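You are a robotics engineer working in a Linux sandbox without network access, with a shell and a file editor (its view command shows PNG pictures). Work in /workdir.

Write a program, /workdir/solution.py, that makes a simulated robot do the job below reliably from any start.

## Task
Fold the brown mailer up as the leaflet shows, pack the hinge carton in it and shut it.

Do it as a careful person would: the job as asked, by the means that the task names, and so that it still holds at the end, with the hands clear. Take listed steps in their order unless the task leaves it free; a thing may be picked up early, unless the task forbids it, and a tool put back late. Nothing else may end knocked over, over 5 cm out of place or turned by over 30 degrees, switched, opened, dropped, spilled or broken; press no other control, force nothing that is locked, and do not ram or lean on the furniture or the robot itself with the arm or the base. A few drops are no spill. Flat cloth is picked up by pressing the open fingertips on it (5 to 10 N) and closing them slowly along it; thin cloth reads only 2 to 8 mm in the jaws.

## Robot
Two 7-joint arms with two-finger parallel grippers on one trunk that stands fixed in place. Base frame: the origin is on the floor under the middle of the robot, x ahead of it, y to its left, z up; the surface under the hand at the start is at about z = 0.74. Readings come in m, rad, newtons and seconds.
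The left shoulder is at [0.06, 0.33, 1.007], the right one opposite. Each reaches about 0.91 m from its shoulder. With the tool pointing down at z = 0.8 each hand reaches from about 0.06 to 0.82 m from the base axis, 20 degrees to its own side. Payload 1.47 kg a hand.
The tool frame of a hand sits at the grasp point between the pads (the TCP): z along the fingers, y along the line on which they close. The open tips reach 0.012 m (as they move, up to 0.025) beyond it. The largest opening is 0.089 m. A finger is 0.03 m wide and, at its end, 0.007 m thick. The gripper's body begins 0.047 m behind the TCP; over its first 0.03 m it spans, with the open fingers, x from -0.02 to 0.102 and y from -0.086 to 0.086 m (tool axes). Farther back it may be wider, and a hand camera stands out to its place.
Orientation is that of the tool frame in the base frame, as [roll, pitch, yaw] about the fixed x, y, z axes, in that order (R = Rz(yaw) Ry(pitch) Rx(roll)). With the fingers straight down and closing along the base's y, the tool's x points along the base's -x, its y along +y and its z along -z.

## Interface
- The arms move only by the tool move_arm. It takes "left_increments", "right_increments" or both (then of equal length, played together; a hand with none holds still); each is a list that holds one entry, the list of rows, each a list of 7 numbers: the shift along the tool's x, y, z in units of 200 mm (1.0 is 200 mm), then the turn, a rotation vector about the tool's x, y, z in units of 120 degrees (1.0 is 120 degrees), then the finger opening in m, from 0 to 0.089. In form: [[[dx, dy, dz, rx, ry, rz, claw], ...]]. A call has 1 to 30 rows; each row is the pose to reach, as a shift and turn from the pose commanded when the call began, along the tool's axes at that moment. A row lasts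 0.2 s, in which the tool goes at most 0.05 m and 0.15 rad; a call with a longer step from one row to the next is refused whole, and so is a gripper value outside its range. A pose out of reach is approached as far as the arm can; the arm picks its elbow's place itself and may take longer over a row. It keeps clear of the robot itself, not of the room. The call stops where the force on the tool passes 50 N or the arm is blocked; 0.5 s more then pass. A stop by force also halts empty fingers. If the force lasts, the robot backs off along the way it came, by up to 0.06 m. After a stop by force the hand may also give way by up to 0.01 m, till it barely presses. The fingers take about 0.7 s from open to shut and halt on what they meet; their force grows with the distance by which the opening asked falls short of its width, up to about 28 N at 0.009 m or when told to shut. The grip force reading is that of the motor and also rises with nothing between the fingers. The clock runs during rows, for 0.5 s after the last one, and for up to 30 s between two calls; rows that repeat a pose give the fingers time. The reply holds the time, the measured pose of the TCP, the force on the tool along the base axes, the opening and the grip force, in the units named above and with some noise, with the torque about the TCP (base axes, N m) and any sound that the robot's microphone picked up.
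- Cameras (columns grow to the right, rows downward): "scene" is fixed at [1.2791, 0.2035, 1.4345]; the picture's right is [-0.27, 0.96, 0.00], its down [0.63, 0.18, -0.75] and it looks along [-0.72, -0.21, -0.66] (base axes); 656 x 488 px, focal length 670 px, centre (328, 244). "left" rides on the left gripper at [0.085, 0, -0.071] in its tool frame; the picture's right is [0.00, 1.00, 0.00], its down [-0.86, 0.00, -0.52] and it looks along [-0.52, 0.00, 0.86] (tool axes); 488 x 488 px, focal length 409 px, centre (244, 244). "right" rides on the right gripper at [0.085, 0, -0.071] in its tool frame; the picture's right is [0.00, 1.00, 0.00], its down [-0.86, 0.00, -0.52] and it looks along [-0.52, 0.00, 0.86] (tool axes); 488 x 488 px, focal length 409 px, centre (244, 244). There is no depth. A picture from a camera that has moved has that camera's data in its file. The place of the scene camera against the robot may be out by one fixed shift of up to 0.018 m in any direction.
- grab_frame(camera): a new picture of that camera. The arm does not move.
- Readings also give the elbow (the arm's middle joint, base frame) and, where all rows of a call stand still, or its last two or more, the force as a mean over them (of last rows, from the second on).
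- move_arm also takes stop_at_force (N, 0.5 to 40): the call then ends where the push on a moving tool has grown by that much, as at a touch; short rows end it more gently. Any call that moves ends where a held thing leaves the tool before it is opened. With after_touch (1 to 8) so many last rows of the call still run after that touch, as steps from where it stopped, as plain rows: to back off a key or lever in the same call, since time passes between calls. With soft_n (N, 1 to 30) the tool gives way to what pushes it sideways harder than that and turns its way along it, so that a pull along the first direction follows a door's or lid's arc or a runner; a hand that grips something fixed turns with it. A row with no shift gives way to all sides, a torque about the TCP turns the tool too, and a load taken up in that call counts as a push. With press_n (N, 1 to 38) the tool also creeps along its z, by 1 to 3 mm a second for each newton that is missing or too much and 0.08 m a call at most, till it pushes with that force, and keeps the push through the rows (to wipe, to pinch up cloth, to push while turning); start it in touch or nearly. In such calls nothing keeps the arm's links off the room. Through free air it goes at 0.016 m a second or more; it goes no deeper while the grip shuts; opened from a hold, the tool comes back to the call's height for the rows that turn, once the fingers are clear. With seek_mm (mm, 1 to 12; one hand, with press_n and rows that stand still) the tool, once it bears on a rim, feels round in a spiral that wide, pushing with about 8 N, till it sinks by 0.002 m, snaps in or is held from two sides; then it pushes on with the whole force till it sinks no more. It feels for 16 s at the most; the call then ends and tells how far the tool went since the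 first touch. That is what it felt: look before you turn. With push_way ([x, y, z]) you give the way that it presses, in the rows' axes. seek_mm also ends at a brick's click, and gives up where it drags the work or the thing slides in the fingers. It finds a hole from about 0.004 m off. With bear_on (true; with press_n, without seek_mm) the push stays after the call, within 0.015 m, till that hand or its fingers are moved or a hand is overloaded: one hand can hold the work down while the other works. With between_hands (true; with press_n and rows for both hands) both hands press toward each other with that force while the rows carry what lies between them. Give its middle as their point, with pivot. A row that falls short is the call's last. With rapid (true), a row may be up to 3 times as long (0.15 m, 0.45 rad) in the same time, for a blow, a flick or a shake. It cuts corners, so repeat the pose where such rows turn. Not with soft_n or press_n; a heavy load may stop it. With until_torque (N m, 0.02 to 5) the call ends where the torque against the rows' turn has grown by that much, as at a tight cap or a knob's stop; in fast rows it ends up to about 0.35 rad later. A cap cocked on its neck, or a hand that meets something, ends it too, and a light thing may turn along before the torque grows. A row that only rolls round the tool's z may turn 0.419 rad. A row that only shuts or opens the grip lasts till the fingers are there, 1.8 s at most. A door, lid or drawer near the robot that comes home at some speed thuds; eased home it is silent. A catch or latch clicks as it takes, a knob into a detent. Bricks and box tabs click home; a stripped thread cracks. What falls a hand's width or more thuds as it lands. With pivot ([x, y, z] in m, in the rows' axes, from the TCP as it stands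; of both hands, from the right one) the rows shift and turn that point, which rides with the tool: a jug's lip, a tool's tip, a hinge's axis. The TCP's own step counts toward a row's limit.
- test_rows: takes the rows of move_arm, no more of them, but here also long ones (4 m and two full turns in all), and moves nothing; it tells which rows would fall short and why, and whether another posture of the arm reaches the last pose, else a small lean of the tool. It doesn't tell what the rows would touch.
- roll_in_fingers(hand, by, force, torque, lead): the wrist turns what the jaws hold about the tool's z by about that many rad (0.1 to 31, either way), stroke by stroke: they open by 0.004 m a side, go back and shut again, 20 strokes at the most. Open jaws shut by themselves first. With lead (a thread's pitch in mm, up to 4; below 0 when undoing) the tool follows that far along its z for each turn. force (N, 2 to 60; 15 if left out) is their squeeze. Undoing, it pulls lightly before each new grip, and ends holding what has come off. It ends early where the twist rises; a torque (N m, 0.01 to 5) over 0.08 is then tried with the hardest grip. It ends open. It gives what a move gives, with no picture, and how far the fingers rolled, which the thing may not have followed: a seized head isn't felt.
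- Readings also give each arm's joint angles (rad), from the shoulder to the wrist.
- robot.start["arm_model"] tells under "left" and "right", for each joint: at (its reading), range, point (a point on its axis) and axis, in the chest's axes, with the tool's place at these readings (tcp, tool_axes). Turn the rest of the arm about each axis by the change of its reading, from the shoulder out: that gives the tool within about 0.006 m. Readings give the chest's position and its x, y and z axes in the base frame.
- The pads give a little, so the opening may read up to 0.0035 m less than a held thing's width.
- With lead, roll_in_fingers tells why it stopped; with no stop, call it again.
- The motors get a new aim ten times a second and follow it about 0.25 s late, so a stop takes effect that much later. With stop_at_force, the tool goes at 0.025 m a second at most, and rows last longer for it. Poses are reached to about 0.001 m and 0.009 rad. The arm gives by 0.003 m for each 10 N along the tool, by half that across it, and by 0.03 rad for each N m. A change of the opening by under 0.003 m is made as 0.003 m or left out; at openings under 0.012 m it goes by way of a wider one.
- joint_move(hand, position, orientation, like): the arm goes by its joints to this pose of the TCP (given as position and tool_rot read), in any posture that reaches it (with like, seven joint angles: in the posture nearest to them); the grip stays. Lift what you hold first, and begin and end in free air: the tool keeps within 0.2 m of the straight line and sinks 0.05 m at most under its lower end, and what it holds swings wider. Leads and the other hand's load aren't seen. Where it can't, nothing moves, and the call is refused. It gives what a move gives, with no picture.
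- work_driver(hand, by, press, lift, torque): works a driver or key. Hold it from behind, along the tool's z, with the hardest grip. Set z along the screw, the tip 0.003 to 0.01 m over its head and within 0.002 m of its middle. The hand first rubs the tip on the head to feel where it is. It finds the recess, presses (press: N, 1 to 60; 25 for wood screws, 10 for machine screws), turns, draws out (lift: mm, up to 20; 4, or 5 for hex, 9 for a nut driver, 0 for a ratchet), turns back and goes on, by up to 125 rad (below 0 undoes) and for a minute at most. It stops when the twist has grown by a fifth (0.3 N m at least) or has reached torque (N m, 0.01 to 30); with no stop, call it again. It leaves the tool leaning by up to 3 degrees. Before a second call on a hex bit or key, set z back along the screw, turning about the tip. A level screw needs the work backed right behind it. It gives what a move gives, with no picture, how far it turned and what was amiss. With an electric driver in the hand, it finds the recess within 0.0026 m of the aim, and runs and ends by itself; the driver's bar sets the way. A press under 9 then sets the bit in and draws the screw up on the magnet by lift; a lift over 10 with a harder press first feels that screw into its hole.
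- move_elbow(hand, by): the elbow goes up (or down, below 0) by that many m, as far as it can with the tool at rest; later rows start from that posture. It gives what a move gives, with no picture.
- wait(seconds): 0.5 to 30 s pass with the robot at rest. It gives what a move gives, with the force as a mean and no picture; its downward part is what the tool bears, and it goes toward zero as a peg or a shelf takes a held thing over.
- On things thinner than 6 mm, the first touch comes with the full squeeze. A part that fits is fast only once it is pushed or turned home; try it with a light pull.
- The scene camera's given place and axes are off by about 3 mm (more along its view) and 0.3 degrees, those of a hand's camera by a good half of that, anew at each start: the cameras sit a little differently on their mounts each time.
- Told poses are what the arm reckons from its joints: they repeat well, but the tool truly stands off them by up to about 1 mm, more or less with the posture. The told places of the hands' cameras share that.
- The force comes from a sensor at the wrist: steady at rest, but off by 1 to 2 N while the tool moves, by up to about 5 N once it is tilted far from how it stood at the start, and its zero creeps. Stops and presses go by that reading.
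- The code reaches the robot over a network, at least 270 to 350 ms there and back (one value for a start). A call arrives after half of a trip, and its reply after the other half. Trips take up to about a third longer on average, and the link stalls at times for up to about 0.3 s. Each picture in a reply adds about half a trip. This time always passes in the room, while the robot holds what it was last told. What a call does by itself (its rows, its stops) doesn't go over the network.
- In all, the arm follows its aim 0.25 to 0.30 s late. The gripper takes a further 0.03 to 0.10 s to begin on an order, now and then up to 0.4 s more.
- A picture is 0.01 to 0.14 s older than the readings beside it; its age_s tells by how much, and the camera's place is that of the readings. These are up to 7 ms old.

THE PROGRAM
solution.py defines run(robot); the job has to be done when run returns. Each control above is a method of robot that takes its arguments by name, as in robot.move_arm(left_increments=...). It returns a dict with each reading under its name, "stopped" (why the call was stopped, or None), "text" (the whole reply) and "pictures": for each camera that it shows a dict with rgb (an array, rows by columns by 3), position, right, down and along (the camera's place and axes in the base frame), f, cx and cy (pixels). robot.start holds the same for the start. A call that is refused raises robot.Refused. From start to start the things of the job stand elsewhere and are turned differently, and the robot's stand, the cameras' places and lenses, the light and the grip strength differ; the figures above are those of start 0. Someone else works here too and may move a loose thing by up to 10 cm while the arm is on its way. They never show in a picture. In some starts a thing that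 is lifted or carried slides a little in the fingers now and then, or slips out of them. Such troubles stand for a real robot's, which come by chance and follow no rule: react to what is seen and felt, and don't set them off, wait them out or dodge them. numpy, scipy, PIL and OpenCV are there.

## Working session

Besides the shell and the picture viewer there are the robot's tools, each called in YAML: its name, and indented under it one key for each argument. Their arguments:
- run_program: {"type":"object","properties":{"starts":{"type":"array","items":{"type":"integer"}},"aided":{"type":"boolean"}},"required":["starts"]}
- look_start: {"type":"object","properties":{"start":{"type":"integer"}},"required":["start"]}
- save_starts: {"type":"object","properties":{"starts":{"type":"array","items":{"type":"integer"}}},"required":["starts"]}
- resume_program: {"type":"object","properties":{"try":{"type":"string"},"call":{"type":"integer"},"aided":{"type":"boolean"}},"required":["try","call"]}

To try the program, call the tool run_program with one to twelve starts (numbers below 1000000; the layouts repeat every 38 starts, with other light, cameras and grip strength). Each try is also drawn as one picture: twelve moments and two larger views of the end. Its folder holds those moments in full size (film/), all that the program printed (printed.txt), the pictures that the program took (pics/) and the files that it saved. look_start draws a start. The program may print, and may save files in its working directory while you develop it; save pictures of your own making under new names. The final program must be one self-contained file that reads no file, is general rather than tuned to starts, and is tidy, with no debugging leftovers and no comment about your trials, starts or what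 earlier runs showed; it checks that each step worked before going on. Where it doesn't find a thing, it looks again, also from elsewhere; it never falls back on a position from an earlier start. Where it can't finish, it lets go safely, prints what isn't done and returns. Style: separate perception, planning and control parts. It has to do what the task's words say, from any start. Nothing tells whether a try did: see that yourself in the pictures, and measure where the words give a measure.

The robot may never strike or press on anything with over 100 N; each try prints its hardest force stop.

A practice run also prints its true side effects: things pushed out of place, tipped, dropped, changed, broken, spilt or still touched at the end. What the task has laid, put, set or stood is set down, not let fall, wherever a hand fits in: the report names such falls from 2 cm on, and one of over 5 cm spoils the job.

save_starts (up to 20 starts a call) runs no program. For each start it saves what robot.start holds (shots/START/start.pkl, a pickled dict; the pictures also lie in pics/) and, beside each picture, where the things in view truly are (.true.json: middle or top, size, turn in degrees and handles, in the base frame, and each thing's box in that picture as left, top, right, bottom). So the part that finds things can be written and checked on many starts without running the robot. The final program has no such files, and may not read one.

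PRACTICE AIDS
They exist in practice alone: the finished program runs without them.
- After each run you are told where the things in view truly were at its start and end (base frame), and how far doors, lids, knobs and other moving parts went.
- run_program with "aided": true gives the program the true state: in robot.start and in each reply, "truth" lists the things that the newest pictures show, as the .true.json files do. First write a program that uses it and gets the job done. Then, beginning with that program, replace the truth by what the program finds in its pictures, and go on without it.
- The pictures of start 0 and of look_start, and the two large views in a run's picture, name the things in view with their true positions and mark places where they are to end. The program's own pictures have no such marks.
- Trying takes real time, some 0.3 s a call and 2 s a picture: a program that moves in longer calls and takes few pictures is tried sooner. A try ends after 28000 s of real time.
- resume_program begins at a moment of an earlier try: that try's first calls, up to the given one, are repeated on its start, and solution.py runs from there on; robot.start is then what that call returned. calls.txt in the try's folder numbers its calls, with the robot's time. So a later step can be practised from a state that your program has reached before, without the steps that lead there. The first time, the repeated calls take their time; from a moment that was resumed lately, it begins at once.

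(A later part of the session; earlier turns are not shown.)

```bash
cd /workdir && sed -n 1,400p runs/050_start72/log.txt | grep -n -A14 "^-- *5" | head -40 | cut -c1-200; grep -n "^--" runs/050_start72/log.txt; for s in 67 105 71 73 74 75 76 77 78 79 80; do echo == $s; awk '/^-- *5 /,/^-- *6 /' runs/050_start$s/log.txt | cut -c1-120 | head -30; done
```

```text
85:-- 5 right outer wall t=260
86-   264 r[178.4 -59.8 258.6] F[-0.1  0.  -0.2] g0.0 box [1.6 0.7] -0 t0 
87-   270 r[215.7  25.6   1.4] F[ 3.3 -4.5 10. ] g0.0 box [1.6 0.7] -0 t0 
88-   271 r[209.8  25.    3.1] F[-0.1 -0.2 -0.1] g0.0 box [1.6 0.7] -0 t0 
89-   273 r[203.   24.9   1.3] F[0.5 0.5 1. ] g0.0 box [1.6 0.7] -0 t0 
90-   274 r[201.1  25.5   1.2] F[ 3.6 -0.1  1.4] g0.0 box [-0.4  0.7] -0 t0 
91-   275 r[200.6  25.4   1.2] F[4.3 0.4 1.1] g0.0 box [-1.4  0.7] -0 t0 
92-   276 r[199.9  25.1   1.3] F[4.9 0.4 1.3] g0.0 box [-1.4  0.7] -0 t0 
93-   283 r[137.1  24.7  79.7] F[-0.1 -0.1 -0.5] g0.0 box [0.6 0.7] -0 t0 back=50 t+=9 i+=-2
94-   286 r[82.8 25.  88.8] F[ 0.1  0.1 -0.4] g0.0 box [0.6 0.7] -0 t0 
95-   288 r[210.8  24.6 127.9] F[ 0.2 -0.2 -0.4] g0.0 box [0.6 0.7] -0 t0 
96-   290 r[216.8  24.9 138. ] F[-0.2 -0.2 -0.4] g87.7 box [0.6 0.8] -0 t0 
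97-  see13 t=294 err -1.8 -1.3 0.4 1730/0.82/0.9 o+=0(0) t+=8(9) (480 239 -90) 
98-   299 r[179.  -60.3 258.2] F[-0.3  0.1 -0.3] g0.0 box [1.8 0.7] -0 t0 back=52
99-   304 r[215.3  25.9   1.2] F[ 2.1 -2.5  9.3] g0.0 box [1.8 0.7] -0 t0 
9:-- 0 front wall t=32
34:-- 1 back wall's crease t=98
53:-- 2 back wall t=159
65:-- 3 right back ear t=193
79:-- 4 right front ear t=241
85:-- 5 right outer wall t=260
== 67
-- 5 right outer wall t=265
   269 r[177.7 -59.8 258.1] F[-0.5  0.2 -0.1] g0.0 box [-0.4  0.1] -0 t0 
   274 r[214.6  25.5   2.2] F[ 2.9 -5.7 13.2] g0.0 box [-0.4  0.1] -0 t0 
   276 r[209.7  25.2   4.5] F[-0.3  0.2  0. ] g0.0 box [-0.4  0.1] -0 t0 
   278 r[202.9  25.5   2.2] F[-1.3  0.9  2.5] g0.0 box [-0.4  0.1] -0 t0 
   280 r[200.4  25.1   2.4] F[ 1.7 -0.9  3.9] g0.0 box [-0.4  0.1] -0 t0 
   281 r[199.5  25.2   2. ] F[ 3.4 -0.   3.8] g0.0 box [-1.4  0.1] -0 t0 
   282 r[199.3  25.2   2. ] F[ 4.9 -1.5  4.9] g0.0 box [-1.4  0.1] -0 t0 
   289 r[135.1  24.8  80.6] F[2.3 0.8 1.9] g0.0 box [-0.4  0.1] -0 t0 back=55 o+=43 t+=30 i+=13
   291 r[79.8 24.9 88.3] F[ 0.6 -0.   0.9] g0.0 box [-0.4  0.1] -0 t0 o+=87 t+=21 i+=7
   295 r[207.2  24.9 127.6] F[ 0.1  0.2 -0.2] g0.0 box [-0.4  0.1] -0 t0 o+=41 t+=13 i+=2
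   297 r[213.3  25.1 138.5] F[ 0.1  0.1 -0.1] g87.9 box [-0.4  0.3] -0 t0 
  see13 t=300 err -0.3 0.3 0.0 1577/0.76/1.0 o+=42(41) t+=13(13) (480 147 -90) 
-- 6 left back ear t=300
== 105
-- 5 right outer wall t=254
   258 r[177.8 -60.2 258.3] F[-0.1  0.3 -0.1] g0.0 box [-0.4  0.3] -0 t0 
   263 r[215.3  25.7   1.5] F[ 1.4 -3.1 10.3] g0.0 box [-0.4 -0.7] -0 t0 
   264 r[210.4  25.1   3. ] F[-0.2 -0.2  0.1] g0.0 box [-0.4  0.3] -0 t0 
   266 r[202.3  25.5   1.6] F[-0.7  0.2  0.8] g0.0 box [-0.4  0.3] -0 t0 
   267 r[200.6  25.7   1.7] F[3.5 0.1 2.8] g0.0 box [-0.4  0.3] -0 t0 
   268 r[200.5  25.7   1.7] F[ 4.6 -1.3  4.1] g0.0 box [-0.4  0.3] -0 t0 
   269 r[200.2  25.9   1.7] F[ 5.4 -1.   3.8] g0.0 box [-1.4  0.3] -0 t0 
   276 r[135.7  25.2  80.6] F[1.3 0.6 1.1] g0.0 box [-0.4 -0.7] -0 t0 o+=44 t+=29 i+=12
   279 r[81.7 25.4 89.3] F[0.4 0.3 0.8] g0.0 box [-0.4  0.3] -0 t0 o+=87 t+=20 i+=6
   282 r[209.   25.2 128. ] F[-0.6 -0.3 -0.3] g0.0 box [-0.4  0.3] -0 t0 o+=42 t+=12 i+=1
   284 r[215.6  25.2 138.7] F[-0.6  0.2  0. ] g88.1 box [-0.4  0.4] -0 t0 
  see13 t=287 err -0.5 -1.0 0.1 1532/0.78/1.1 o+=42(42) t+=12(12) (479 149 -90) 
-- 6 left back ear t=287
== 71
-- 5 right outer wall t=332
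   336 r[178.7 -58.  258. ] F[ 0.2  0.  -0.4] g0.0 box [-1.3  0.7] 1 t0 
   340 r[215.2  24.9   1.6] F[ 2.4 -5.5 13.4] g0.0 box [-1.3  0.7] 1 t0 
   342 r[210.   24.7   2.8] F[ 0.3 -0.1 -0.3] g0.0 box [-1.3  0.7] 1 t0 
   344 r[202.4  25.4   2. ] F[0.3 0.  0.9] g0.0 box [-1.3  0.7] 1 t0 
   345 r[199.8  25.2   1.8] F[ 2.8 -0.3  2.5] g0.0 box [-1.3  0.7] 1 t0 
   346 r[199.5  25.5   1.5] F[ 4.5 -0.6  3.3] g0.0 box [-1.3  0.7] 1 t0 
   347 r[199.1  25.5   1.5] F[ 5.7 -0.2  3.3] g0.0 box [-2.3  0.7] 1 t0 
   354 r[135.5  25.1  80.4] F[ 2.4 -0.6  1.3] g0.0 box [-1.3 -0.3] -0 t0 o+=44 t+=28 i+=13
   356 r[80.4 25.2 89.6] F[ 1.   0.2 -0.2] g0.0 box [-1.3  0.7] 1 t0 o+=88 t+=19 i+=6
   359 r[208.1  24.9 128.3] F[ 0.3 -0.3 -1.2] g0.0 box [-1.3  0.7] 1 t0 o+=42 t+=12 i+=1
   361 r[214.3  24.2 138.3] F[ 0.2  0.  -0.8] g87.6 box [-1.3  0.5] 0 t0 
  see19 t=364 err 0.5 -2.1 -0.4 1624/0.76/1.0 o+=42(42) t+=12(12) (479 37 -90) 
-- 6 left back ear t=364
== 73
-- 5 right outer wall t=258
   262 r[177.5 -60.6 258.5] F[-0.3 -0.4  0.2] g0.0 box [-0.5 -0.1] -0 t0 
   267 r[214.8  25.3   1.6] F[ 2.7 -6.4 14. ] g0.0 box [-0.5 -0.1] -0 t0 
   268 r[210.2  24.5   2.5] F[-0.2 -0.2  0.4] g0.0 box [-0.5 -0.1] -0 t0 
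   270 r[202.7  25.2   1.9] F[-0.1 -0.4  2.5] g0.0 box [-0.5 -0.1] -0 t0 
   271 r[200.5  25.4   1.6] F[ 2.9 -0.9  3.7] g0.0 box [-1.5 -0.1] -0 t0 
   272 r[200.2  25.5   1.6] F[ 4.3 -0.9  4.3] g0.0 box [-1.5 -0.1] -0 t0 
   273 r[199.8  25.4   1.8] F[ 5.7 -0.   4.2] g0.0 box [-1.5 -0.1] -0 t0 
   280 r[135.9  25.   80.3] F[ 1.7 -0.   1.6] g0.0 box [-1.5 -0.1] -0 t0 o+=44 t+=29 i+=13
   283 r[80.7 25.4 89.4] F[ 0.7 -0.   0.4] g0.0 box [-1.5 -0.1] -0 t0 o+=87 t+=20 i+=6
   285 r[209.1  24.7 128.3] F[ 0.3 -0.   0.7] g0.0 box [-0.5 -0.1] -0 t0 o+=42 t+=12 i+=1
   287 r[214.8  25.  138.7] F[-0.4 -0.2  0.2] g88.4 box [-0.5 -0.1] -0 t0 
  see13 t=290 err -0.3 -0.6 0.3 1495/0.80/0.9 o+=42(42) t+=12(12) (482 88 -90) 
-- 6 left back ear t=290
== 74
-- 5 right outer wall t=258
   262 r[187.9 -11.4 258.1] F[ 0.2 -0.   0.5] g0.0 box [-1.  -0.1] -0 t0 
   267 r[215.3  25.1   1. ] F[ 3.3 -4.9 12. ] g0.0 box [-1.  -0.1] -0 t0 
   268 r[209.9  25.    1.9] F[ 0.1 -0.4 -0.1] g0.0 box [-1.  -0.1] -0 t0 
   270 r[202.5  25.2   1. ] F[-0.3 -1.3  1.8] g0.0 box [-1.  -0.1] -0 t0 
   271 r[199.9  25.    0.9] F[ 3.2 -1.1  3.7] g0.0 box [-1.  -0.1] -0 t0 
   272 r[199.5  25.1   0.9] F[ 3.9 -0.8  2.6] g0.0 box [-2.2  0.6] -0 t0 
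   274 r[198.9  25.1   0.8] F[ 4.9 -0.1  2.5] g0.0 box [-2.2  0.6] -0 t0 
   274 r[198.6  25.    0.8] F[ 5.2 -0.2  2.8] g0.0 box [-2.2  0.6] -0 t0 
   281 r[134.7  25.4  80.3] F[2.3 1.7 2.3] g0.0 box [-1.9 -0.4] -0 t0 o+=45 t+=27 i+=12
   284 r[80.  24.8 89. ] F[1.3 1.3 0.6] g0.0 box [-1.  -0.1] -0 t0 o+=88 t+=18 i+=6
   288 r[207.7  26.1 128.6] F[0.4 1.1 0.4] g0.0 box [-1.  -0.1] -0 t0 back=53 o+=42 t+=11 i+=1
   290 r[214.6  24.8 138.6] F[0.3 1.  0.4] g88.1 box [-1.  -0.3] -0 t0 
  see14 t=294 err -0.1 0.8 -0.1 1522/0.76/1.0 o+=42(42) t+=11(11) (521 39 -105) 
-- 6 left back ear t=294
== 75
-- 5 right outer wall t=249
   254 r[178.1 -59.8 258.1] F[0. 0. 0.] g0.0 box [-0.3  0.3] -0 t0 
   258 r[214.8  25.2   1.6] F[ 1.6 -6.1 13.9] g0.0 box [-0.3  0.3] -0 t0 
   260 r[209.2  25.    2.8] F[ 0.1 -0.3  0. ] g0.0 box [-0.3  0.3] -0 t0 
   262 r[202.8  25.3   1.7] F[0.2 0.3 0.8] g0.0 box [-0.3  0.3] -0 t0 
   263 r[200.3  25.3   1.7] F[3.2 0.5 2.8] g0.0 box [-1.3  0.3] -0 t0 
   264 r[199.4  25.3   1.6] F[5.  0.4 3.1] g0.0 box [-2.3  0.3] -0 t0 
   265 r[199.2  25.3   1.6] F[5.5 0.4 3.1] g0.0 box [-2.3  0.3] -0 t0 
   272 r[135.6  24.7  80.8] F[2.2 0.4 1.7] g0.0 box [-1.3  0.3] -0 t0 o+=44 t+=28 i+=13
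   274 r[80.1 25.5 89.5] F[ 1.3 -0.3  0.5] g0.0 box [-0.3  0.3] -0 t0 o+=87 t+=20 i+=7
   278 r[208.3  25.4 127.7] F[ 0.6 -0.3  0. ] g0.0 box [-0.3  0.3] -0 t0 o+=42 t+=12 i+=3
   280 r[214.5  24.7 137.8] F[ 0.5 -0.3  0. ] g87.8 box [-0.3  0.1] -0 t0 
  see14 t=284 err -0.4 -0.4 0.2 1627/0.77/0.9 o+=42(41) t+=12(12) (480 -2 -90) 
-- 6 left back ear t=284
== 76
-- 5 right outer wall t=265
   269 r[178.1 -59.3 258.6] F[-0.2  0.5 -0.4] g0.0 box [-0.2  0.2] -0 t0 
   274 r[214.5  25.7   1.7] F[ 1.3 -2.  10. ] g0.0 box [-0.2  0.2] -0 t0 
   276 r[209.4  25.2   3.4] F[-0.3  0.4 -0.3] g0.0 box [-0.2  0.2] -0 t0 
   278 r[202.4  25.5   1.3] F[-0.3  0.   0.3] g0.0 box [-0.2  0.2] -0 t0 
   279 r[199.6  25.7   1.5] F[ 3.  -0.2  1. ] g0.0 box [-1.2  0.2] -0 t0 
   280 r[199.2  25.6   1.6] F[3.9 0.4 0.6] g0.0 box [-2.2  1.2] -0 t0 
   281 r[199.1  25.6   1.5] F[4.4 0.4 0.9] g0.0 box [-2.2  1.2] -0 t0 
   282 r[198.6  26.    1.5] F[ 5.  -0.7  1.7] g0.0 box [-2.2  1.2] -0 t0 
   289 r[135.7  25.3  81. ] F[1.1 0.4 1.2] g0.0 box [-0.2  0.2] -0 t0 o+=45 t+=28 i+=12
   292 r[80.5 25.6 89.6] F[ 0.5 -0.1 -0.3] g0.0 box [-0.2  0.2] -0 t0 o+=88 t+=19 i+=6
   295 r[209.   25.3 127.9] F[-0.6  0.1 -0.7] g0.0 box [-0.2  0.2] -0 t0 o+=42 t+=12 i+=1
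   296 r[214.7  25.1 138.1] F[-0.7  0.2 -0.4] g88.0 box [-0.2  0.1] -0 t0 
  see14 t=300 err -0.4 -1.2 0.2 1534/0.78/1.0 o+=42(42) t+=11(12) (479 97 -90) 
-- 6 left back ear t=300
== 77
-- 5 right outer wall t=265
   269 r[178.  -60.3 258.3] F[-0.1  0.2  0. ] g0.0 box [-1.4 -0.2] -0 t0 back=51
   274 r[214.9  25.8   2.4] F[ 3.2 -6.  12.3] g0.0 box [-1.4 -0.2] -0 t0 
   276 r[209.6  25.4   4.3] F[ 0.   0.3 -0.1] g0.0 box [-1.4 -0.2] -0 t0 
   277 r[202.8  25.    2.3] F[-0.2 -0.2  0.4] g0.0 box [-1.4 -0.2] -0 t0 
   278 r[199.7  25.9   2.5] F[ 2.7 -0.2  1.9] g0.0 box [-1.4 -0.2] -0 t0 
   280 r[199.1  25.8   2.6] F[ 4.  -0.5  1.8] g0.0 box [-2.4 -0.2] -0 t0 
   281 r[198.7  25.9   2.6] F[ 4.5 -0.5  1.9] g0.0 box [-2.4 -0.2] -0 t0 
   282 r[198.   25.6   2.5] F[ 5.3 -0.1  2.1] g0.0 box [-2.4 -0.2] -0 t0 
   288 r[134.6  24.7  81.4] F[ 1.9 -0.3  1.7] g0.0 box [-2.4 -0.2] -0 t0 o+=44 t+=29 i+=12
   291 r[80.  25.1 88.9] F[ 0.6 -0.   0.7] g0.0 box [-1.4 -0.2] -0 t0 o+=87 t+=20 i+=6
   294 r[208.   24.6 127.5] F[-0.2 -0.1 -0.2] g0.0 box [-1.4 -0.2] -0 t0 o+=42 t+=12 i+=1
   296 r[214.   25.  138.2] F[ 0.1 -0.4  0. ] g88.4 box [-1.4 -0.5] -0 t0 
  see14 t=299 err -0.1 0.1 0.3 1616/0.84/0.9 o+=42(42) t+=12(12) (480 246 -90) 
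-- 6 left back ear t=299
== 78
-- 5 right outer wall t=253
   257 r[178.3 -59.4 258.5] F[0.4 0.8 0.5] g0.0 box [-0.9  0.6] 0 t0 
   262 r[214.8  25.2   1.7] F[ 2.3 -4.9 13.8] g0.0 box [-0.9  0.6] 0 t0 
   264 r[209.9  25.    3.1] F[0.4 0.6 0.7] g0.0 box [-0.9  0.6] 0 t0 
   265 r[202.9  25.1   1.8] F[0.  0.  1.8] g0.0 box [-0.9  0.6] 0 t0 
   267 r[199.9  25.4   1.7] F[3.6 0.2 3.9] g0.0 box [-1.9  0.6] 0 t0 
   268 r[199.7  25.4   1.7] F[5.2 0.2 4.2] g0.0 box [-1.9  0.6] 0 t0 
   269 r[199.2  25.5   1.9] F[6.1 0.8 4.1] g0.0 box [-1.9  0.6] 0 t0 
   276 r[135.2  24.9  80.6] F[2.2 1.1 2.4] g0.0 box [-0.9 -0.4] 0 t0 o+=44 t+=30 i+=12
   278 r[79.8 25.  89.3] F[1.1 0.8 1.6] g0.0 box [-0.9  0.6] 0 t0 o+=88 t+=21 i+=6
   281 r[209.   24.3 128.2] F[-0.  1.  1.] g0.0 box [-0.9  0.6] 0 t0 o+=42 t+=13 i+=1
   283 r[214.6  24.5 138.1] F[0.4 0.9 0.9] g87.7 box [-0.9  0.7] 0 t0 
  see13 t=287 err 0.1 -1.2 -0.2 1641/0.78/1.0 o+=42(42) t+=13(13) (481 38 -90) 
-- 6 left back ear t=287
== 79
-- 5 right outer wall t=254
   258 r[187.1 -11.  258.1] F[ 0.   0.2 -0.3] g0.0 box [-0.9 -0.3] 0 t1 
   262 r[215.   25.5   1.3] F[ 3.1 -5.4 14.3] g0.0 box [-0.9 -0.3] 0 t1 
   264 r[209.7  24.6   2.1] F[ 0.   0.2 -0.1] g0.0 box [-0.9 -0.3] 0 t1 
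   266 r[203.2  25.4   1.6] F[ 0.3 -0.1  2. ] g0.0 box [-0.9 -0.3] 0 t1 
   267 r[200.1  25.5   1.3] F[4.  0.7 3.3] g0.0 box [-1.2  0.6] 0 t1 
   268 r[199.7  25.5   1.3] F[5.7 0.2 4.2] g0.0 box [-2.1  0.4] 0 t1 
   275 r[135.5  24.7  80.2] F[2.  0.4 1.3] g0.0 box [-0.9 -0.3] 0 t0 o+=43 t+=32 i+=13
   277 r[81.4 25.1 88.9] F[0.9 0.1 0.3] g0.0 box [ 0.1 -0.1] 0 t1 o+=86 t+=23 i+=6
   280 r[209.5  25.3 128.3] F[ 0.1  0.2 -0.1] g0.0 box [ 0.1 -0.1] 0 t1 o+=41 t+=14 i+=1
   282 r[215.3  25.3 138.5] F[0.3 0.2 0. ] g88.1 box [ 0.1 -0.1] 0 t1 
  see14 t=285 err -0.1 0.2 -0.1 1693/0.80/0.9 o+=42(41) t+=13(14) (520 -12 -105) TILT 1
-- 6 left back ear t=285
== 80
-- 5 right outer wall t=257
   261 r[177.8 -60.5 258.6] F[ 0.1 -0.   0.2] g0.0 box [-1.8  0.6] -0 t0 
   266 r[214.6  25.2   1.6] F[ 3.2 -5.6 13. ] g0.0 box [-1.8 -0.4] -0 t0 
   268 r[210.1  24.9   3.3] F[0.  0.3 0.4] g0.0 box [-1.8  0.6] -0 t0 
   270 r[202.5  25.    1.5] F[ 0.2 -0.6  2.3] g0.0 box [-1.8  0.6] -0 t0 
   271 r[199.6  25.5   1.7] F[ 2.8 -0.   3.1] g0.0 box [-1.8  0.6] -0 t0 
   272 r[199.1  25.8   1.7] F[ 4.5 -1.   4.1] g0.0 box [-1.8  0.6] -0 t0 
   273 r[199.   25.9   1.7] F[ 5.1 -1.4  4.4] g0.0 box [-2.8  0.6] -0 t0 
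   280 r[135.1  24.8  80.5] F[1.8 0.4 1.5] g0.0 box [-1.8 -0.4] -0 t0 o+=45 t+=28 i+=12
   282 r[80.  25.5 89.2] F[0.8 0.2 0.6] g0.0 box [-1.8 -0.4] -0 t0 o+=88 t+=19 i+=6
   285 r[207.8  24.7 127.7] F[-0.5  0.1  0.6] g0.0 box [-1.8  0.6] -0 t0 o+=42 t+=12 i+=1
   287 r[214.   24.9 137.8] F[-0.2  0.   0.2] g87.7 box [-1.8  0.5] -0 t0 
  see14 t=291 err 1.2 -0.3 0.1 1578/0.83/1.0 o+=42(42) t+=13(12) (481 147 -90) 
-- 6 left back ear t=291
```

```bash
cd /workdir && cat src/b_model.py src/c_arm.py
```

```text
# ----------------------------------------------------------------------------------------------
# The mailer. Its frame lies on the table under the middle of its floor: x runs along the floor,
# y points to the front wall and z up. The two ends are called +1 and -1 after the sign of x.
# ----------------------------------------------------------------------------------------------

TABLE = 740.0
CARD = 3.0
HALF_LENGTH, HALF_WIDTH, WALL = 88.3, 51.5, 51.0
EAR_HINGE, EAR = 84.7, 47.3
TOP_HINGE, INNER_HINGE, SIDE_END = 139.5, 146.0, 194.0
LID_HINGE, TUCK_HINGE, TUCK_END = -102.5, -202.0, -246.0
WING_HINGE, WING = 77.0, 41.0
CARTON, LEAFLET = (100.0, 50.0, 26.0), (420.0, 6.0, 312.0)


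def _mirrored(half):
    return half + [(-x, y) for x, y in half[::-1]]


def _panels():
    """Name -> (parent, point on the crease, way from the crease into the panel, outline) in the flat blank."""
    panels = {
        'floor': (None, None, None, _mirrored([(HALF_LENGTH, -HALF_WIDTH), (HALF_LENGTH, HALF_WIDTH)])),
        'front': ('floor', (0, HALF_WIDTH), Y,
                  _mirrored([(86, HALF_WIDTH), (86, 102.3), (11, 102.3), (8, 94.5), (3, 91.7)])),
        'back': ('floor', (0, -HALF_WIDTH), -Y, _mirrored([(86, LID_HINGE), (86, -HALF_WIDTH)])),
        'lid': ('back', (0, LID_HINGE), -Y, _mirrored([(WING_HINGE, TUCK_HINGE), (WING_HINGE, LID_HINGE)])),
        'tuck': ('lid', (0, TUCK_HINGE), -Y,
                 _mirrored([(54, TUCK_END), (62.5, -242.7), (68.7, -236.5), (72, -228), (72, TUCK_HINGE)])),
    }
    ear = [(EAR_HINGE, 53.1), (126.5, 53.1), (132, 58.3), (132, 84.2), (106.6, 98.9), (EAR_HINGE, 100.5)]
    wing = [(WING_HINGE, -195), (118.4, -180), (118.4, -146), (110.7, -131), (102.6, -119.4), (91.6, -109.7),
            (WING_HINGE, -104)]
    for end in (1, -1):
        def place(points, side=1):
            return [(end * x, side * y) for x, y in points]

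        def strip(near, far, half_near, half_far):
            return place([(near, -half_near), (far, -half_far), (far, half_far), (near, half_near)])

        panels['front ear', end] = ('front', (end * EAR_HINGE, 0), end * X, place(ear))
        panels['back ear', end] = ('back', (end * EAR_HINGE, 0), end * X, place(ear, -1))
        panels['wing', end] = ('lid', (end * WING_HINGE, 0), end * X, place(wing))
        panels['outer', end] = ('floor', (end * HALF_LENGTH, 0), end * X, strip(HALF_LENGTH, TOP_HINGE, 52.5, 52.5))
        panels['top', end] = (('outer', end), (end * TOP_HINGE, 0), end * X, strip(TOP_HINGE, INNER_HINGE, 48.5, 48.5))
        panels['inner', end] = (('top', end), (end * INNER_HINGE, 0), end * X, strip(INNER_HINGE, SIDE_END, 48, 45.6))
    return panels


PANELS = _panels()
CREASES = list(PANELS)[1:]


def crease(name, angle):
    """The motion of a panel against its parent when their crease is folded by `angle`."""
    _, point, way, _ = PANELS[name]
    return turn(np.cross(way, Z), angle, (*point, CARD / 2))


class Mailer:
    """Where the mailer stands and how far each of its creases is folded."""

    def __init__(self, x, y, yaw, angles=()):
        self.x, self.y, self.yaw = x, y, yaw
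        self.angles = dict.fromkeys(CREASES, 0.0) | dict(angles)

    def copy(self, angles=()):
        return Mailer(self.x, self.y, self.yaw, self.angles | dict(angles))

    @property
    def frame(self):
        return shift((self.x, self.y, TABLE)) @ turn(Z, self.yaw)

    def offset(self, other):
        """About how far the corners of the floor lie from those of another mailer."""
        return np.hypot(self.x - other.x, self.y - other.y) + 2 * abs(wrap(self.yaw - other.yaw))

    def rolled(self, end):
        """Whether the double wall at this end stands."""
        return min(self.angles['outer', end], self.angles['inner', end]) > 70

    @property
    def shut(self):
        return self.angles['lid'] > 82

    def locked(self, name):
        """Whether a double wall or the shut lid keeps this crease from moving."""
        if name in ('front', 'back'):
            return self.rolled(1) or self.rolled(-1)
        if name == 'tuck' or name[0] == 'wing':
            return self.shut
        return name != 'lid' and self.rolled(name[1])

    def held_by(self, tool):
        """The mailer with its front wall brought between the jaws of this tool."""
        across = tool[:3, 1] * np.sign(tool[:3, 1] @ self.frame[:3, 1])
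        along = bearing(heading(across) - 90)
        middle = tool[:3, 3] - HALF_WIDTH * across + ((self.frame[:3, 3] - tool[:3, 3]) @ along) * along
        return Mailer(middle[0], middle[1], heading(along), self.angles | {'front': 90.0})

    def panel(self, name, angle=None):
        """Takes points of the flat blank to where they are on this panel, in the mailer's frame."""
        if name == 'floor':
            return np.eye(4)
        return self.panel(PANELS[name][0]) @ crease(name, self.angles[name] if angle is None else angle)

    def outline(self, name, level=CARD / 2):
        flat = np.array([(x, y, level) for x, y in PANELS[name][3]])
        return apply(self.frame @ self.panel(name), flat)


class Block:
    """A box-shaped thing in the room."""

    def __init__(self, frame, size):
        self.frame, self.half = frame, np.asarray(size, float) / 2

    def distance(self, points):
        excess = abs(apply(inverse(self.frame), points)) - self.half
        return np.linalg.norm(np.maximum(excess, 0), axis=1) + np.minimum(excess.max(axis=1), 0)


def carton_at(x, y, yaw, floor=0.0):
    return Block(shift((x, y, TABLE + floor + CARTON[2] / 2)) @ turn(Z, yaw), CARTON)


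def leaflet_at(x, foot, yaw=0.0):
    """The leaflet stands on its long edge, whose middle is at (x, foot), and leans back to the right."""
    return Block(shift((x, foot, TABLE)) @ turn(Z, yaw) @ turn(X, 31.8) @ shift(LEAFLET[2] / 2 * Z), LEAFLET)


# ----------------------------------------------------------------------------------------------
# The arms. A stop is a pose of the TCP with an opening of the fingers.
# ----------------------------------------------------------------------------------------------

HANDS = ('left', 'right')
PAD = 7.0
WIDE = 88.0
# Link, centre from the shoulder and radius of balls that fill the upright left arm; the right one is its mirror image.
LINK_BALLS = np.array([
    (0, 0, 15, 0, 52), (1, 0, -65, 0, 52), (1, 0, -66, 65, 52), (1, 0, -42, 125, 52), (1, 0, -8, 185, 52),
    (2, 0, 0, 240, 52), (2, 52, -35, 293, 52), (3, 52, 60, 293, 50), (3, 32, 52, 340, 50), (3, 0, 26, 385, 48),
    (3, -25, 0, 430, 44), (3, -25, 0, 480, 42), (4, -25, 25, 530, 42), (4, -25, 58, 580, 36), (4, -25, 62, 635, 42),
    (5, -25, -10, 635, 46), (5, -101, 0, 633, 48), (5, -101, 0, 692, 46)])


def other_hand(hand):
    return HANDS[hand == 'left']


def finger_reach(opening):
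    """How far the fingertips stand out beyond the TCP."""
    return np.sqrt(55.0 ** 2 - (opening / 2 - 9.0) ** 2) - 31.5


def stop(point, z, x, opening=0.0, spot=(0, 0, 0)):
    """The stop that puts `spot` (tool axes, from the middle between the fingertips) at `point`."""
    rotation = axes(z, x)
    return pose(rotation, point - rotation @ (np.asarray(spot, float) + finger_reach(opening) * Z)), opening


def moved(motion, stops):
    return [(motion @ frame, opening) for frame, opening in stops]


def rows_through(begin, stops, stride=45.0, swing=8.0):
    """Stops close enough to be rows; a stop that repeats the last one is kept as a pause."""
    rows = []
    for end in stops:
        way = np.linalg.norm(end[0][:3, 3] - begin[0][:3, 3])
        angle = np.degrees(np.linalg.norm(rotation_vector(begin[0][:3, :3].T @ end[0][:3, :3])))
        count = max(1, int(np.ceil(max(way / stride, angle / swing) - 1e-6)))
        rows += [(blend(begin[0], end[0], k / count), begin[1] + (end[1] - begin[1]) * k / count)
                 for k in range(1, count + 1)]
        begin = end
    return rows


def gripper_balls(frame, opening):
    """Balls (x, y, z, radius) that roughly fill the gripper; the fingers come first."""
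    tip, half = finger_reach(opening), opening / 2
    balls = [(0, side * (half + out), tip - back, radius)
             for out, back, radius in ((4, 10, 10), (7, 30, 13), (25, 64, 22)) for side in (1, -1)]
    balls += [(5, 25, -75, 30), (5, -25, -75, 30), (0, 0, -125, 45), (-36, 0, -99, 24),
              (55, 0, -90, 14), (93, 0, -80, 28)]
    balls = np.array(balls, float)
    return np.column_stack([apply(frame, balls[:, :3]), balls[:, 3]])


GRIPPER = len(gripper_balls(np.eye(4), 0))


class Kinematics:
    """One arm, described as it stands when all its joints read zero: straight up."""

    def __init__(self, start, hand):
        model = start['arm_model'][hand]
        chest = pose(np.array(start['chest axes']).T, 1000 * np.array(start['chest position']))
        tool = np.array(model['tool_axes'])
        self.limits = np.array(model['range'])
        self.points = apply(chest, 1000 * np.array(model['point']))
        self.axes = np.array([unit(chest[:3, :3] @ axis) for axis in model['axis']])
        self.tool = chest @ pose(axes(tool[2], tool[0]), 1000 * np.array(model['tcp']))
        self.tool, self.points, self.axes = self.forward(-np.array(model['at']))
        self.shoulder = self.points[0]
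        self.centres = self.shoulder + LINK_BALLS[:, 1:4] * (1, 1 if hand == 'left' else -1, 1)

    def motions(self, joints):
        """The motion of each link."""
        return np.array(list(itertools.accumulate(map(turn, self.axes, np.degrees(joints), self.points), np.matmul)))

    def forward(self, joints):
        """The tool's pose, and a point on each joint's axis with that axis."""
        motions = self.motions(joints)
        return (motions[-1] @ self.tool, np.einsum('nij,nj->ni', motions[:, :3, :3], self.points) + motions[:, :3, 3],
                np.einsum('nij,nj->ni', motions[:, :3, :3], self.axes))

    def body(self, joints, opening):
        """Balls (x, y, z, radius) that roughly fill the gripper and the arm."""
        motions = self.motions(joints)
        links = motions[LINK_BALLS[:, 0]]
        centres = np.einsum('nij,nj->ni', links[:, :3, :3], self.centres) + links[:, :3, 3]
        return np.vstack([gripper_balls(motions[-1] @ self.tool, opening), np.column_stack([centres, LINK_BALLS[:, 4]])])

    def solve(self, target, joints, wish=None, rounds=40):
        """Joints near the given ones for a pose, drawn toward `wish`, and the miss in mm."""
        pull = np.array([0.15, 0, 0.5, 0, 0.15, 0, 0])
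        for done in range(rounds):
            tool, points, directions = self.forward(joints)
            jacobian = np.vstack([np.cross(directions, tool[:3, 3] - points).T, 300 * directions.T])
            miss = np.concatenate([target[:3, 3] - tool[:3, 3],
                                   300 * rotation_vector(target[:3, :3] @ tool[:3, :3].T)])
            back = jacobian.T @ np.linalg.inv(jacobian @ jacobian.T + 10 * np.eye(6))
            change = back @ miss
            if wish is not None and done < rounds - 8:
                change += (np.eye(7) - back @ jacobian) @ ((wish - joints) * pull)
            size = abs(change).max()
            if size < 1e-3:
                break
            joints = np.clip(joints + change * min(1, 0.4 / size), self.limits[:, 0] + 0.05, self.limits[:, 1] - 0.05)
        return joints, np.linalg.norm(miss)

    def postures(self, target, swivel=0.0):
        """Joints for a pose with the elbow up or swung aside, one set for each way in which the wrist can be wound."""
        toward = np.radians(heading(target[:3, 3] - 200 * target[:3, 2] - self.shoulder)) * self.axes[0, 2]
        found = []
        for roll in (0.0, -2.4, 2.4):
            for twist in (0.0, -1.2, 1.2):
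                wish = np.array([toward, 0.2, swivel, 1.3, twist, 1.1, roll])
                joints, miss = self.solve(target, wish, wish * (1, 1, 1, 1, 0, 1, 1))
                if miss < 1 and all(abs(joints - other).max() > 0.3 for other in found):
                    found.append(joints)
                if miss < 1:
                    break
        return found

    def follow(self, joints, frames):
        """The joints along poses, or None where one of them is out of reach."""
        track = []
        for frame in frames:
            joints, miss = self.solve(frame, joints)
            if miss > 1:
                return None
            track.append(joints)
        return np.array(track)

    def margin(self, track):
        """How far the joints stay from the ends of their ranges, in rad."""
        return np.minimum(track - self.limits[:, 0], self.limits[:, 1] - track).min()

    def slack(self, track):
        """How much farther the arm could stretch, in mm."""
        links = np.linalg.norm(self.points[3] - self.points[1]) + np.linalg.norm(self.points[4] - self.points[3])
        return links - max(np.linalg.norm(self.forward(joints)[1][4] - self.shoulder) for joints in track)

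    def track(self, frames, swivel=0.0):
        """The joints along poses from the posture that suits them best, or None."""
        tracks = [self.follow(joints, frames) for joints in self.postures(frames[0], swivel)]
        tracks = [track for track in tracks if track is not None]
        return max(tracks, default=None,
                   key=lambda track: min(self.margin(track), 0.5) - 0.3 * abs(track[:, 2] - swivel).max()
                   - 0.1 * abs(track[:, 4]).max())


class Arms:
    """Sends the arms along stops and keeps track of what they were last told and what they read."""

    def __init__(self, robot):
        self.robot = robot
        self.reply, self.clicks = robot.start, 0
        self.kinematics = {hand: Kinematics(robot.start, hand) for hand in HANDS}
        self.told = {hand: (self.tool(hand), min(WIDE, self.opening(hand))) for hand in HANDS}

    def tool(self, hand):
        rotation = Rotation.from_euler('xyz', self.reply[hand + '_tool_rot']).as_matrix()
        return pose(rotation, 1000 * np.array(self.reply[hand + '_position']))

    def opening(self, hand):
        return 1000 * self.reply[hand + '_opening']

    def force(self, hand):
        return np.array(self.reply[hand + '_contact_force'])

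    def joints(self, hand):
        return np.array(self.reply[hand + '_joint angles'])

    def body(self, hand):
        return self.kinematics[hand].body(self.joints(hand), self.opening(hand))

    def call(self, control, **arguments):
        try:
            reply = control(**arguments)
        except self.robot.Refused as refusal:
            raise Trouble(str(refusal)) from refusal
        self.clicks += str(reply.get('heard')).count('click')
        return reply

    def picture(self, camera):
        return self.call(self.robot.grab_frame, camera=camera)['pictures'][camera]

    def play(self, hand, rows, **options):
        """One call of up to 30 rows; gives why it was stopped, or None."""
        def increment(frame, opening):
            step = inverse(self.told[hand][0]) @ frame
            spin = np.degrees(rotation_vector(step[:3, :3]))
            return [float(value) for value in (*step[:3, 3] / 200, *spin / 120, opening / 1000)]

        options[hand + '_increments'] = [[increment(*row) for row in rows]]
        self.reply = self.call(self.robot.move_arm, **options)
        self.told[hand] = (self.tool(hand), rows[-1][1]) if self.reply['stopped'] else rows[-1]
        return self.reply['stopped']

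    def move(self, hand, stops, stride=45.0, laden=False):
        """Goes along stops. Card that hinges between the pads ends a call, but not the move; a lost load does."""
        while stops:
            rows = rows_through(self.told[hand], stops, stride)
            stopped = self.play(hand, rows[:30])
            if stopped and (laden or 'left the tool' not in stopped):
                raise Trouble(stopped)
            row = re.search(r'row (\d+)', stopped or '')
            stops = rows[int(row[1]) if row else 30:]
            if stopped and not stops:
                self.play(hand, rows_through(self.told[hand], rows[-1:]))

    def jump(self, hand, joints, splits=2):
        """Goes by the joints to the pose that these give; where the robot finds no way, in shorter legs."""
        frame = self.kinematics[hand].forward(joints)[0]
        try:
            self.reply = self.call(self.robot.joint_move, hand=hand, position=(frame[:3, 3] / 1000).tolist(),
                                   orientation=Rotation.from_matrix(frame[:3, :3]).as_euler('xyz').tolist(),
                                   like=joints.tolist())
        except Trouble:
            if not splits:
                raise
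            for leg in ((self.joints(hand) + joints) / 2, joints):
                self.jump(hand, leg, splits - 1)
        self.told[hand] = (self.tool(hand) if self.reply['stopped'] else frame, self.told[hand][1])
        if self.reply['stopped']:
            raise Trouble(self.reply['stopped'])

    def bear(self, hand, force):
        """Leans with this force on what lies just under the fingers, without dragging it sideways."""
        free = self.force(hand)
        inward = self.kinematics[hand].shoulder - self.told[hand][0][:3, 3]
        step = (0.35 * unit(inward * (1, 1, 0)) - Z) * force / 2.2
        for tolerance in (0.17, 0.17, 0.17, 0.17, 0.2, 0.25, 0.35):
            self.move(hand, moved(shift(step), [self.told[hand]]), stride=5)
            excess = self.force(hand) - free - force * Z
            if np.linalg.norm(excess) < tolerance * force:
                return
            step = np.clip(excess / 2.2, -8, 8)
        raise Trouble('the fingers find nothing firm to lean on')
```

```bash
cd /workdir && cat dev/aid.py dev/e18.py; ls runs/050_start72; grep -n "" runs/050_start72/calls.txt | sed -n 110,135p | cut -c1-160
```

```text
# ---------------- practice helpers
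import pickle, json, time, traceback
np.set_printoptions(precision=1,suppress=True,linewidth=200)
TN={'front wall':'front','back wall':'back','lid':'lid','tuck flap':'tuck'}
for e_,w_ in ((1,'left'),(-1,'right')):
    for a_,b_ in (('front ear','front ear'),('back ear','back ear'),('outer wall','outer'),('wall top','top'),('inner wall','inner'),('lid wing','wing')): TN[w_+' '+a_]=(b_,e_)
def short(n): return n if isinstance(n,str) else ''.join(w[0] for w in n[0].split())+('+' if n[1]>0 else '-')
def show(m): return '(%.1f %.1f %.1f) '%(m.x,m.y,m.yaw)+' '.join('%s=%.0f'%(short(k),v) for k,v in m.angles.items() if abs(v)>2.5)
def from_truth(things,old=None):
    T={t['name'].replace('brown mailer ',''):t for t in things}
    m=old.copy() if old else Mailer(0,0,0)
    for k,t in T.items():
        if k in TN: m.angles[TN[k]]=t['now']
    m.tilt=None
    if 'brown mailer' in T:
        t=T['brown mailer']; m.x,m.y,m.yaw=t['centre'][0]*1000,t['centre'][1]*1000,wrap(t['yaw']+180); m.tilt=t['tilt']
    m.T=T
    return m
def true_things(T):
    l=T.get('mailer leaflet',{'centre':[0.65,-0.154,0.873],'yaw':180}); c=T.get('hinge carton')
    out={'leaflet':leaflet_at(l['centre'][0]*1e3,l['centre'][1]*1e3+95,wrap(l['yaw'],180))}
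    if c: out['carton']=Block(shift(np.array(c['centre'])*1e3)@turn(Z,c['yaw']),CARTON)
    return out
def first_truth(n):
    th=[]
    for c in ('scene','left','right'):
        d=json.load(open(f'/workdir/shots/{n%38}/pics/000_{c}.true.json')); th+=d if isinstance(d,list) else d.get('things',d)
    return th
class LoudEyes(Eyes):
    """the real eyes; logs them against the truth, if there is any, and keeps the pictures"""
    k=0; tag=''; true=None
    def views(s,names=CAMERAS):
        a=s.arms; a.truths=[]; a.pics={}; V=Eyes.views(s,names); pics={}
        for c,p in a.pics.items():
            p=dict(p); p['rgb']=cv2.imencode('.jpg',p['rgb'],[1,97,cv2.IMWRITE_JPEG_SAMPLING_FACTOR,0x111111])[1]; pics[c]=p
        s.rec=dict(pics=pics,truth=a.truths,tag=s.tag,bodies={h:a.body(h) for h in HANDS},tools={h:a.tool(h) for h in HANDS},joints={h:a.joints(h) for h in HANDS},openings={h:a.opening(h) for h in HANDS},errors=s.errors,doubts=s.doubts,leaflet=s.leaflet_state)
        s.k+=1; s.dump(); s.true=from_truth(a.truths,s.true); s.things=getattr(s,'things',{})|(true_things(s.true.T) if 'hinge carton' in s.true.T else {}); return V
    def dump(s,**info): pickle.dump(s.rec|info,open('look%02d.pkl'%(s.k-1),'wb'))
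    def diff(s,m):
        t=s.true; d=apply(inverse(t.frame),m.frame[:3,3]); return 'err %.1f %.1f %.1f'%(d[0],d[1],wrap(m.yaw-t.yaw)) if t.x else ''
    def refined(s,*a):
        r=Eyes.refined(s,*a); s.last='%.0f/%.2f/%.1f'%r[1:]; return r
    def calibrate(s,b,V):
        m=Eyes.calibrate(s,b,V); print('  calibrated',len(V),s.diff(m),s.errors,show(m)); return m
    def rim(s,V):
        r=Eyes.rim(s,V); print('  rim %.0f foot %.0f'%(r,s.leaflet_state[1])); return r
    def blank(s,V,near=None):
        m=Eyes.blank(s,V,near); print('  blank%d'%(s.k-1),m and s.diff(m),s.last); return m
    def mailer(s,V,e,changed,held):
        s.dump(expected=(e.x,e.y,e.yaw,e.angles),changed=list(changed),held=held); m=Eyes.mailer(s,V,e,changed,held); t=s.true
        if not m: print('  see%d NONE'%(s.k-1),s.last); return m
        print('  see%d t=%.0f'%(s.k-1,s.arms.reply['clock']),s.diff(m),s.last,' '.join('%s=%.0f'%(short(k),v)+('(%.0f)'%t.angles[k] if t.x else '') for k,v in m.angles.items() if k in changed or abs(v-e.angles[k])>4 or (t.x and abs(v-t.angles[k])>6)),'(%.0f %.0f %.0f)'%(m.x,m.y,m.yaw),'TILT %s'%t.tilt if t.tilt else ''); return m
    def carton(s,V,m):
        s.dump(carton=(m.x,m.y,m.yaw,m.angles)); c=Eyes.carton(s,V,m); t=s.things.get('carton'); f=lambda c:c and (c.frame[:3,3],round(heading(c.frame[:3,0])))
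        print('  carton%d'%(s.k-1),f(c),'true',f(t)); return c
class LoudArms(Arms):
    job=None; loud=False
    def picture(s,c):
        r=s.call(s.robot.grab_frame,camera=c); s.truths+=r.get('truth',[]); s.pics[c]=r['pictures'][c]
        if 'heard' in r: print('   HEARD in picture',r['heard'])
        return s.pics[c]
    def st(s,h):
        m=s.job.mailer; I=inverse(m.frame); T=s.tool(h); g=s.opening(h); txt=s.reply['text']; extra=''
        if 'heard' in s.reply: extra+=' HEARD '+str(s.reply['heard'])
        for w in ('short',):
            if w in txt: extra+=' ['+txt[max(0,txt.find(w)-40):txt.find(w)+40].replace('\n',' ')+']'
        return '%s%s F%s g%.1f'%(h[0],apply(I@T,(0,0,finger_reach(g))),I[:3,:3]@s.force(h),g)+('/%.0fN'%s.reply[h+'_finger_force'] if 5<g<50 else '')+(' STOP '+s.reply['stopped'][:80] if s.reply['stopped'] else '')+extra
    def play(s,h,rows,**o):
        k=s.kinematics[h]; tr=k.follow(s.joints(h),[f for f,_ in thinned([s.told[h]]+rows)])
        r=Arms.play(s,h,rows,**o)
        if tr is not None and not r and s.job.mailer:
            dv=np.linalg.norm(k.forward(tr[-1])[1][3]-k.forward(s.joints(h))[1][3]); g=s.job.planner.room(s.body(h),('carton',))
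            if dv>25 or g<12: print('   ELBOW off %.0f room %.0f'%(dv,g),h,np.round(10*tr[-1]),np.round(10*s.joints(h)))
        if s.job.mailer and (s.loud or r or 'short' in s.reply['text'] or 'heard' in s.reply):
            d=''
            if 'truth' in s.reply:
                a=s.now(); ch={k:v for k,v in a.angles.items() if abs(v-s.last.get(k,0))>1.5}; s.last|=ch
                d='box %s %.0f t%s '%(apply(inverse(s.job.mailer.frame),a.frame[:3,3])[:2],wrap(a.yaw-s.job.mailer.yaw),a.tilt)+' '.join('%s=%.0f'%(short(k),v) for k,v in ch.items())
            print('   %.0f'%s.reply['clock'],s.st(h),d)
        return r
    last={}
    seen=None
    def now(s):
        s.seen=from_truth(s.reply.get('truth',[]),s.seen or s.job.mailer); return s.seen
def chunks(job,hand,stops,n):
    for a in range(0,len(stops),n): job.stroke(hand,stops[a:a+n])
_rated=rated
def rated(options,rate):
    import sys
    r=_rated(options,rate); f=sys._getframe(1)
    if f.f_code.co_name=='best' and r[0]<0.9: print('   (%s rates %.2f)'%(f.f_back.f_code.co_name,r[0]))
    return r
def go(job,first=0,last=99):
    for k,(name,step,done) in enumerate(job.steps()):
        if first<=k<=last:
            keep(job,k); job.eyes.tag='%d %s'%(k,name); print('--',k,name,'t=%.0f'%job.arms.reply['clock']); job.carry_out(name,step,done)
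def practice(robot,state=None):
    """for resumed runs give the state file written by the earlier try"""
    arms=LoudArms(robot) if state is None else None
    if state:
        d=pickle.load(open(state,'rb')); robot.start['arm_model']=d['model']; arms=LoudArms(robot)
    job=Job(arms,LoudEyes(arms)); arms.job=job
    if state:
        arms.told=d['told']; job.mailer=Mailer(*d['mailer']); job.holds=d['holds']; arms.clicks=d.get('clicks',2); job.eyes.worked=d.get('worked',set()); job.pressed=d['pressed']; job.planner.things={k:Block(*v) for k,v in d['things'].items()}
        job.eyes.errors,job.eyes.doubts,job.eyes.leaflet_state=d['eyes']; job.planner.rim=d['rim']
    else: job.survey()
    return job
def keep(job,k):
    m=job.mailer; e=job.eyes
    pickle.dump(dict(model=job.arms.robot.start['arm_model'],told=job.arms.told,mailer=(m.x,m.y,m.yaw,m.angles),holds=job.holds,clicks=job.arms.clicks,worked=e.worked,pressed=job.pressed,things={k:(v.frame,2*v.half) for k,v in job.planner.things.items()},eyes=(e.errors,e.doubts,e.leaflet_state),rim=job.planner.rim,clock=job.arms.reply['clock']),open('state%02d.pkl'%k,'wb'))
def run(robot):
    import contextlib
    with open('log.txt','w',buffering=1) as f, contextlib.redirect_stdout(f):
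        j=practice(robot); j.arms.loud=True
        try: go(j); end='DONE '+show(j.mailer)
        except Trouble as e: end='GAVE UP %s'%e
        j.clear_off()
    print(end,[l.strip()[:110] for l in open('log.txt') if l.startswith('Trouble')])
calls.txt
film
film.png
log.txt
look00.pkl
look01.pkl
look02.pkl
look03.pkl
look04.pkl
look05.pkl
look06.pkl
look07.pkl
look08.pkl
look09.pkl
look10.pkl
look11.pkl
look12.pkl
look13.pkl
look14.pkl
look15.pkl
look16.pkl
look17.pkl
pics
printed.txt
solution.py
state00.pkl
state01.pkl
state02.pkl
state03.pkl
state04.pkl
state05.pkl
110:110 234.1 s move_arm
111:111 236.9 s move_arm
112:112 238.7 s move_arm
113:113 240.6 s joint_move
114:114 240.9 s grab_frame
115:115 241.5 s grab_frame
116:116 242.0 s grab_frame
117:117 245.1 s move_arm
118:118 246.8 s joint_move
119:119 253.3 s move_arm
120:120 256.2 s move_arm
121:121 257.9 s move_arm
122:122 259.7 s joint_move
123:123 260.0 s grab_frame
124:124 260.5 s grab_frame
125:125 261.1 s grab_frame
126:126 264.2 s move_arm
127:127 267.5 s joint_move
128:128 269.5 s move_arm
129:129 271.0 s move_arm
130:130 272.7 s move_arm
131:131 273.9 s move_arm
132:132 275.0 s move_arm
133:133 276.0 s move_arm
134:134 282.9 s move_arm
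135:135 285.6 s move_arm
```

```bash
cd /workdir && grep -c "outer wall t=" runs/04[7-9]*/log.txt runs/050*/log.txt | head -0; for f in runs/04[6-9]*/log.txt runs/050*/log.txt; do a=$(awk '/^-- .*right outer wall/{p=1;next} /^--/{p=0} p&&/see[0-9]/{printf "%s ", $0}' $f | grep -o 'o+=[-0-9]*([-0-9]*) t+=[-0-9]*([-0-9]*)' | tr '\n' ';'); b=$(awk '/^-- .*left outer wall/{p=1;next} /^--/{p=0} p&&/see[0-9]/{printf "%s ", $0}' $f | grep -o 'o-=[-0-9]*([-0-9]*) t-=[-0-9]*([-0-9]*)' | tr '\n' ';'); echo "$f $a | $b"; done
```

```text
runs/046_start11/log.txt o+=42(41) t+=12(13); | o-=-1(-0) t-=10(6);o-=39(39) t-=12(9);
runs/046_start12/log.txt o+=42(41) t+=13(13); | o-=40(40) t-=10(8);
runs/046_start2/log.txt o+=42(41) t+=12(14); | o-=45(46) t-=-2(1);
runs/046_start22/log.txt o+=42(41) t+=13(12); | o-=40(40) t-=9(8);
runs/046_start3/log.txt o+=42(41) t+=12(12); | o-=43(42) t-=9(9);
runs/046_start9/log.txt o+=42(42) t+=12(13); | o-=-4(0) t-=11(0);o-=-3(-1) t-=11(3);o-=42(41) t-=10(7);
runs/047_start3/log.txt o+=42(41) t+=12(12); | o-=-3(-0) t-=9(1);o-=41(42) t-=9(4);
runs/047_start31/log.txt o+=41(41) t+=13(14); | o-=-3(-1) t-=9(5);o-=41(40) t-=9(9);
runs/047_start36/log.txt o+=42(41) t+=12(12); | o-=45(46) t-=-1(1);
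runs/047_start37/log.txt o+=42(41) t+=12(13); | o-=41(41) t-=9(7);
runs/047_start4/log.txt o+=42(41) t+=13(14); | o-=41(41) t-=8(7);
runs/047_start5/log.txt o+=42(42) t+=11(12); | o-=43(42) t-=3(1);
runs/047_start6/log.txt o+=42(42) t+=12(13); | o-=-3(-1) t-=10(4);o-=40(40) t-=11(10);
runs/047_start7/log.txt o+=42(41) t+=13(13); | o-=41(41) t-=8(8);
runs/048_start38/log.txt o+=42(41) t+=12(13); | o-=41(41) t-=9(6);
runs/048_start39/log.txt o+=-0(0) t+=8(10);o+=2(0) t+=3(11);o+=39(38) t+=12(13); | o-=41(46) t-=6(1);
runs/048_start46/log.txt o+=41(41) t+=13(13); | o-=41(42) t-=6(1);
runs/048_start48/log.txt o+=41(42) t+=13(12); | o-=41(40) t-=10(10);
runs/048_start51/log.txt o+=42(41) t+=12(14); | o-=-3(-1) t-=11(6);o-=40(40) t-=12(9);
runs/048_start52/log.txt o+=42(41) t+=13(13); | o-=42(42) t-=5(1);
runs/048_start53/log.txt o+=43(42) t+=11(11); | o-=-3(-1) t-=11(8);o-=40(39) t-=10(11);
runs/048_start54/log.txt o+=43(42) t+=12(13); | o-=41(41) t-=10(6);
runs/048_start55/log.txt o+=43(43) t+=12(12); | o-=41(41) t-=9(8);
runs/048_start56/log.txt o+=42(41) t+=11(13); | o-=41(40) t-=8(8);
runs/048_start57/log.txt o+=42(41) t+=12(13); | o-=39(39) t-=13(11);
runs/048_start58/log.txt o+=43(42) t+=12(13); | o-=-3(-1) t-=10(5);o-=41(40) t-=10(8);
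runs/049_start48/log.txt o+=42(42) t+=11(12); | o-=42(41) t-=12(12);
runs/049_start54/log.txt o+=42(41) t+=12(13); | o-=43(41) t-=10(14);
runs/049_start59/log.txt o+=41(41) t+=13(13); | o-=42(40) t-=14(15);
runs/049_start61/log.txt o+=43(42) t+=10(12); | o-=43(42) t-=13(15);
runs/049_start62/log.txt o+=42(41) t+=12(13); | o-=43(41) t-=12(14);
runs/049_start63/log.txt o+=41(42) t+=13(12); | o-=41(41) t-=14(14);
runs/049_start64/log.txt o+=42(42) t+=12(13); | o-=42(41) t-=13(14);
runs/049_start65/log.txt o+=42(42) t+=11(11); | o-=42(41) t-=12(13);
runs/049_start66/log.txt o+=41(41) t+=13(13); | o-=41(40) t-=14(14);
runs/049_start67/log.txt  | 
runs/049_start68/log.txt o+=42(41) t+=13(14); | o-=42(41) t-=12(13);
runs/049_start70/log.txt o+=42(41) t+=12(12); | o-=42(41) t-=14(14);
runs/050_start105/log.txt o+=42(42) t+=12(12); | o-=41(41) t-=14(14);
runs/050_start67/log.txt o+=42(41) t+=13(13); | o-=42(41) t-=12(13);
runs/050_start71/log.txt o+=42(42) t+=12(12); | o-=43(42) t-=15(15);
runs/050_start72/log.txt o+=0(0) t+=8(9);o+=0(0) t+=9(10);o+=-0(0) t+=10(10);o+=0(0) t+=9(10);o+=0(0) t+=10(10); | 
runs/050_start73/log.txt o+=42(42) t+=12(12); | o-=42(40) t-=13(14);
runs/050_start74/log.txt o+=42(42) t+=11(11); | o-=42(41) t-=14(15);
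runs/050_start75/log.txt o+=42(41) t+=12(12); | o-=40(40) t-=15(14);
runs/050_start76/log.txt o+=42(42) t+=11(12); | o-=43(42) t-=14(15);
runs/050_start77/log.txt o+=42(42) t+=12(12); | o-=41(40) t-=14(14);
runs/050_start78/log.txt o+=42(42) t+=13(13); | o-=44(43) t-=15(15);
runs/050_start79/log.txt o+=42(41) t+=13(14); | o-=41(40) t-=14(14);
runs/050_start80/log.txt o+=42(42) t+=13(12); | o-=43(42) t-=14(15);
```

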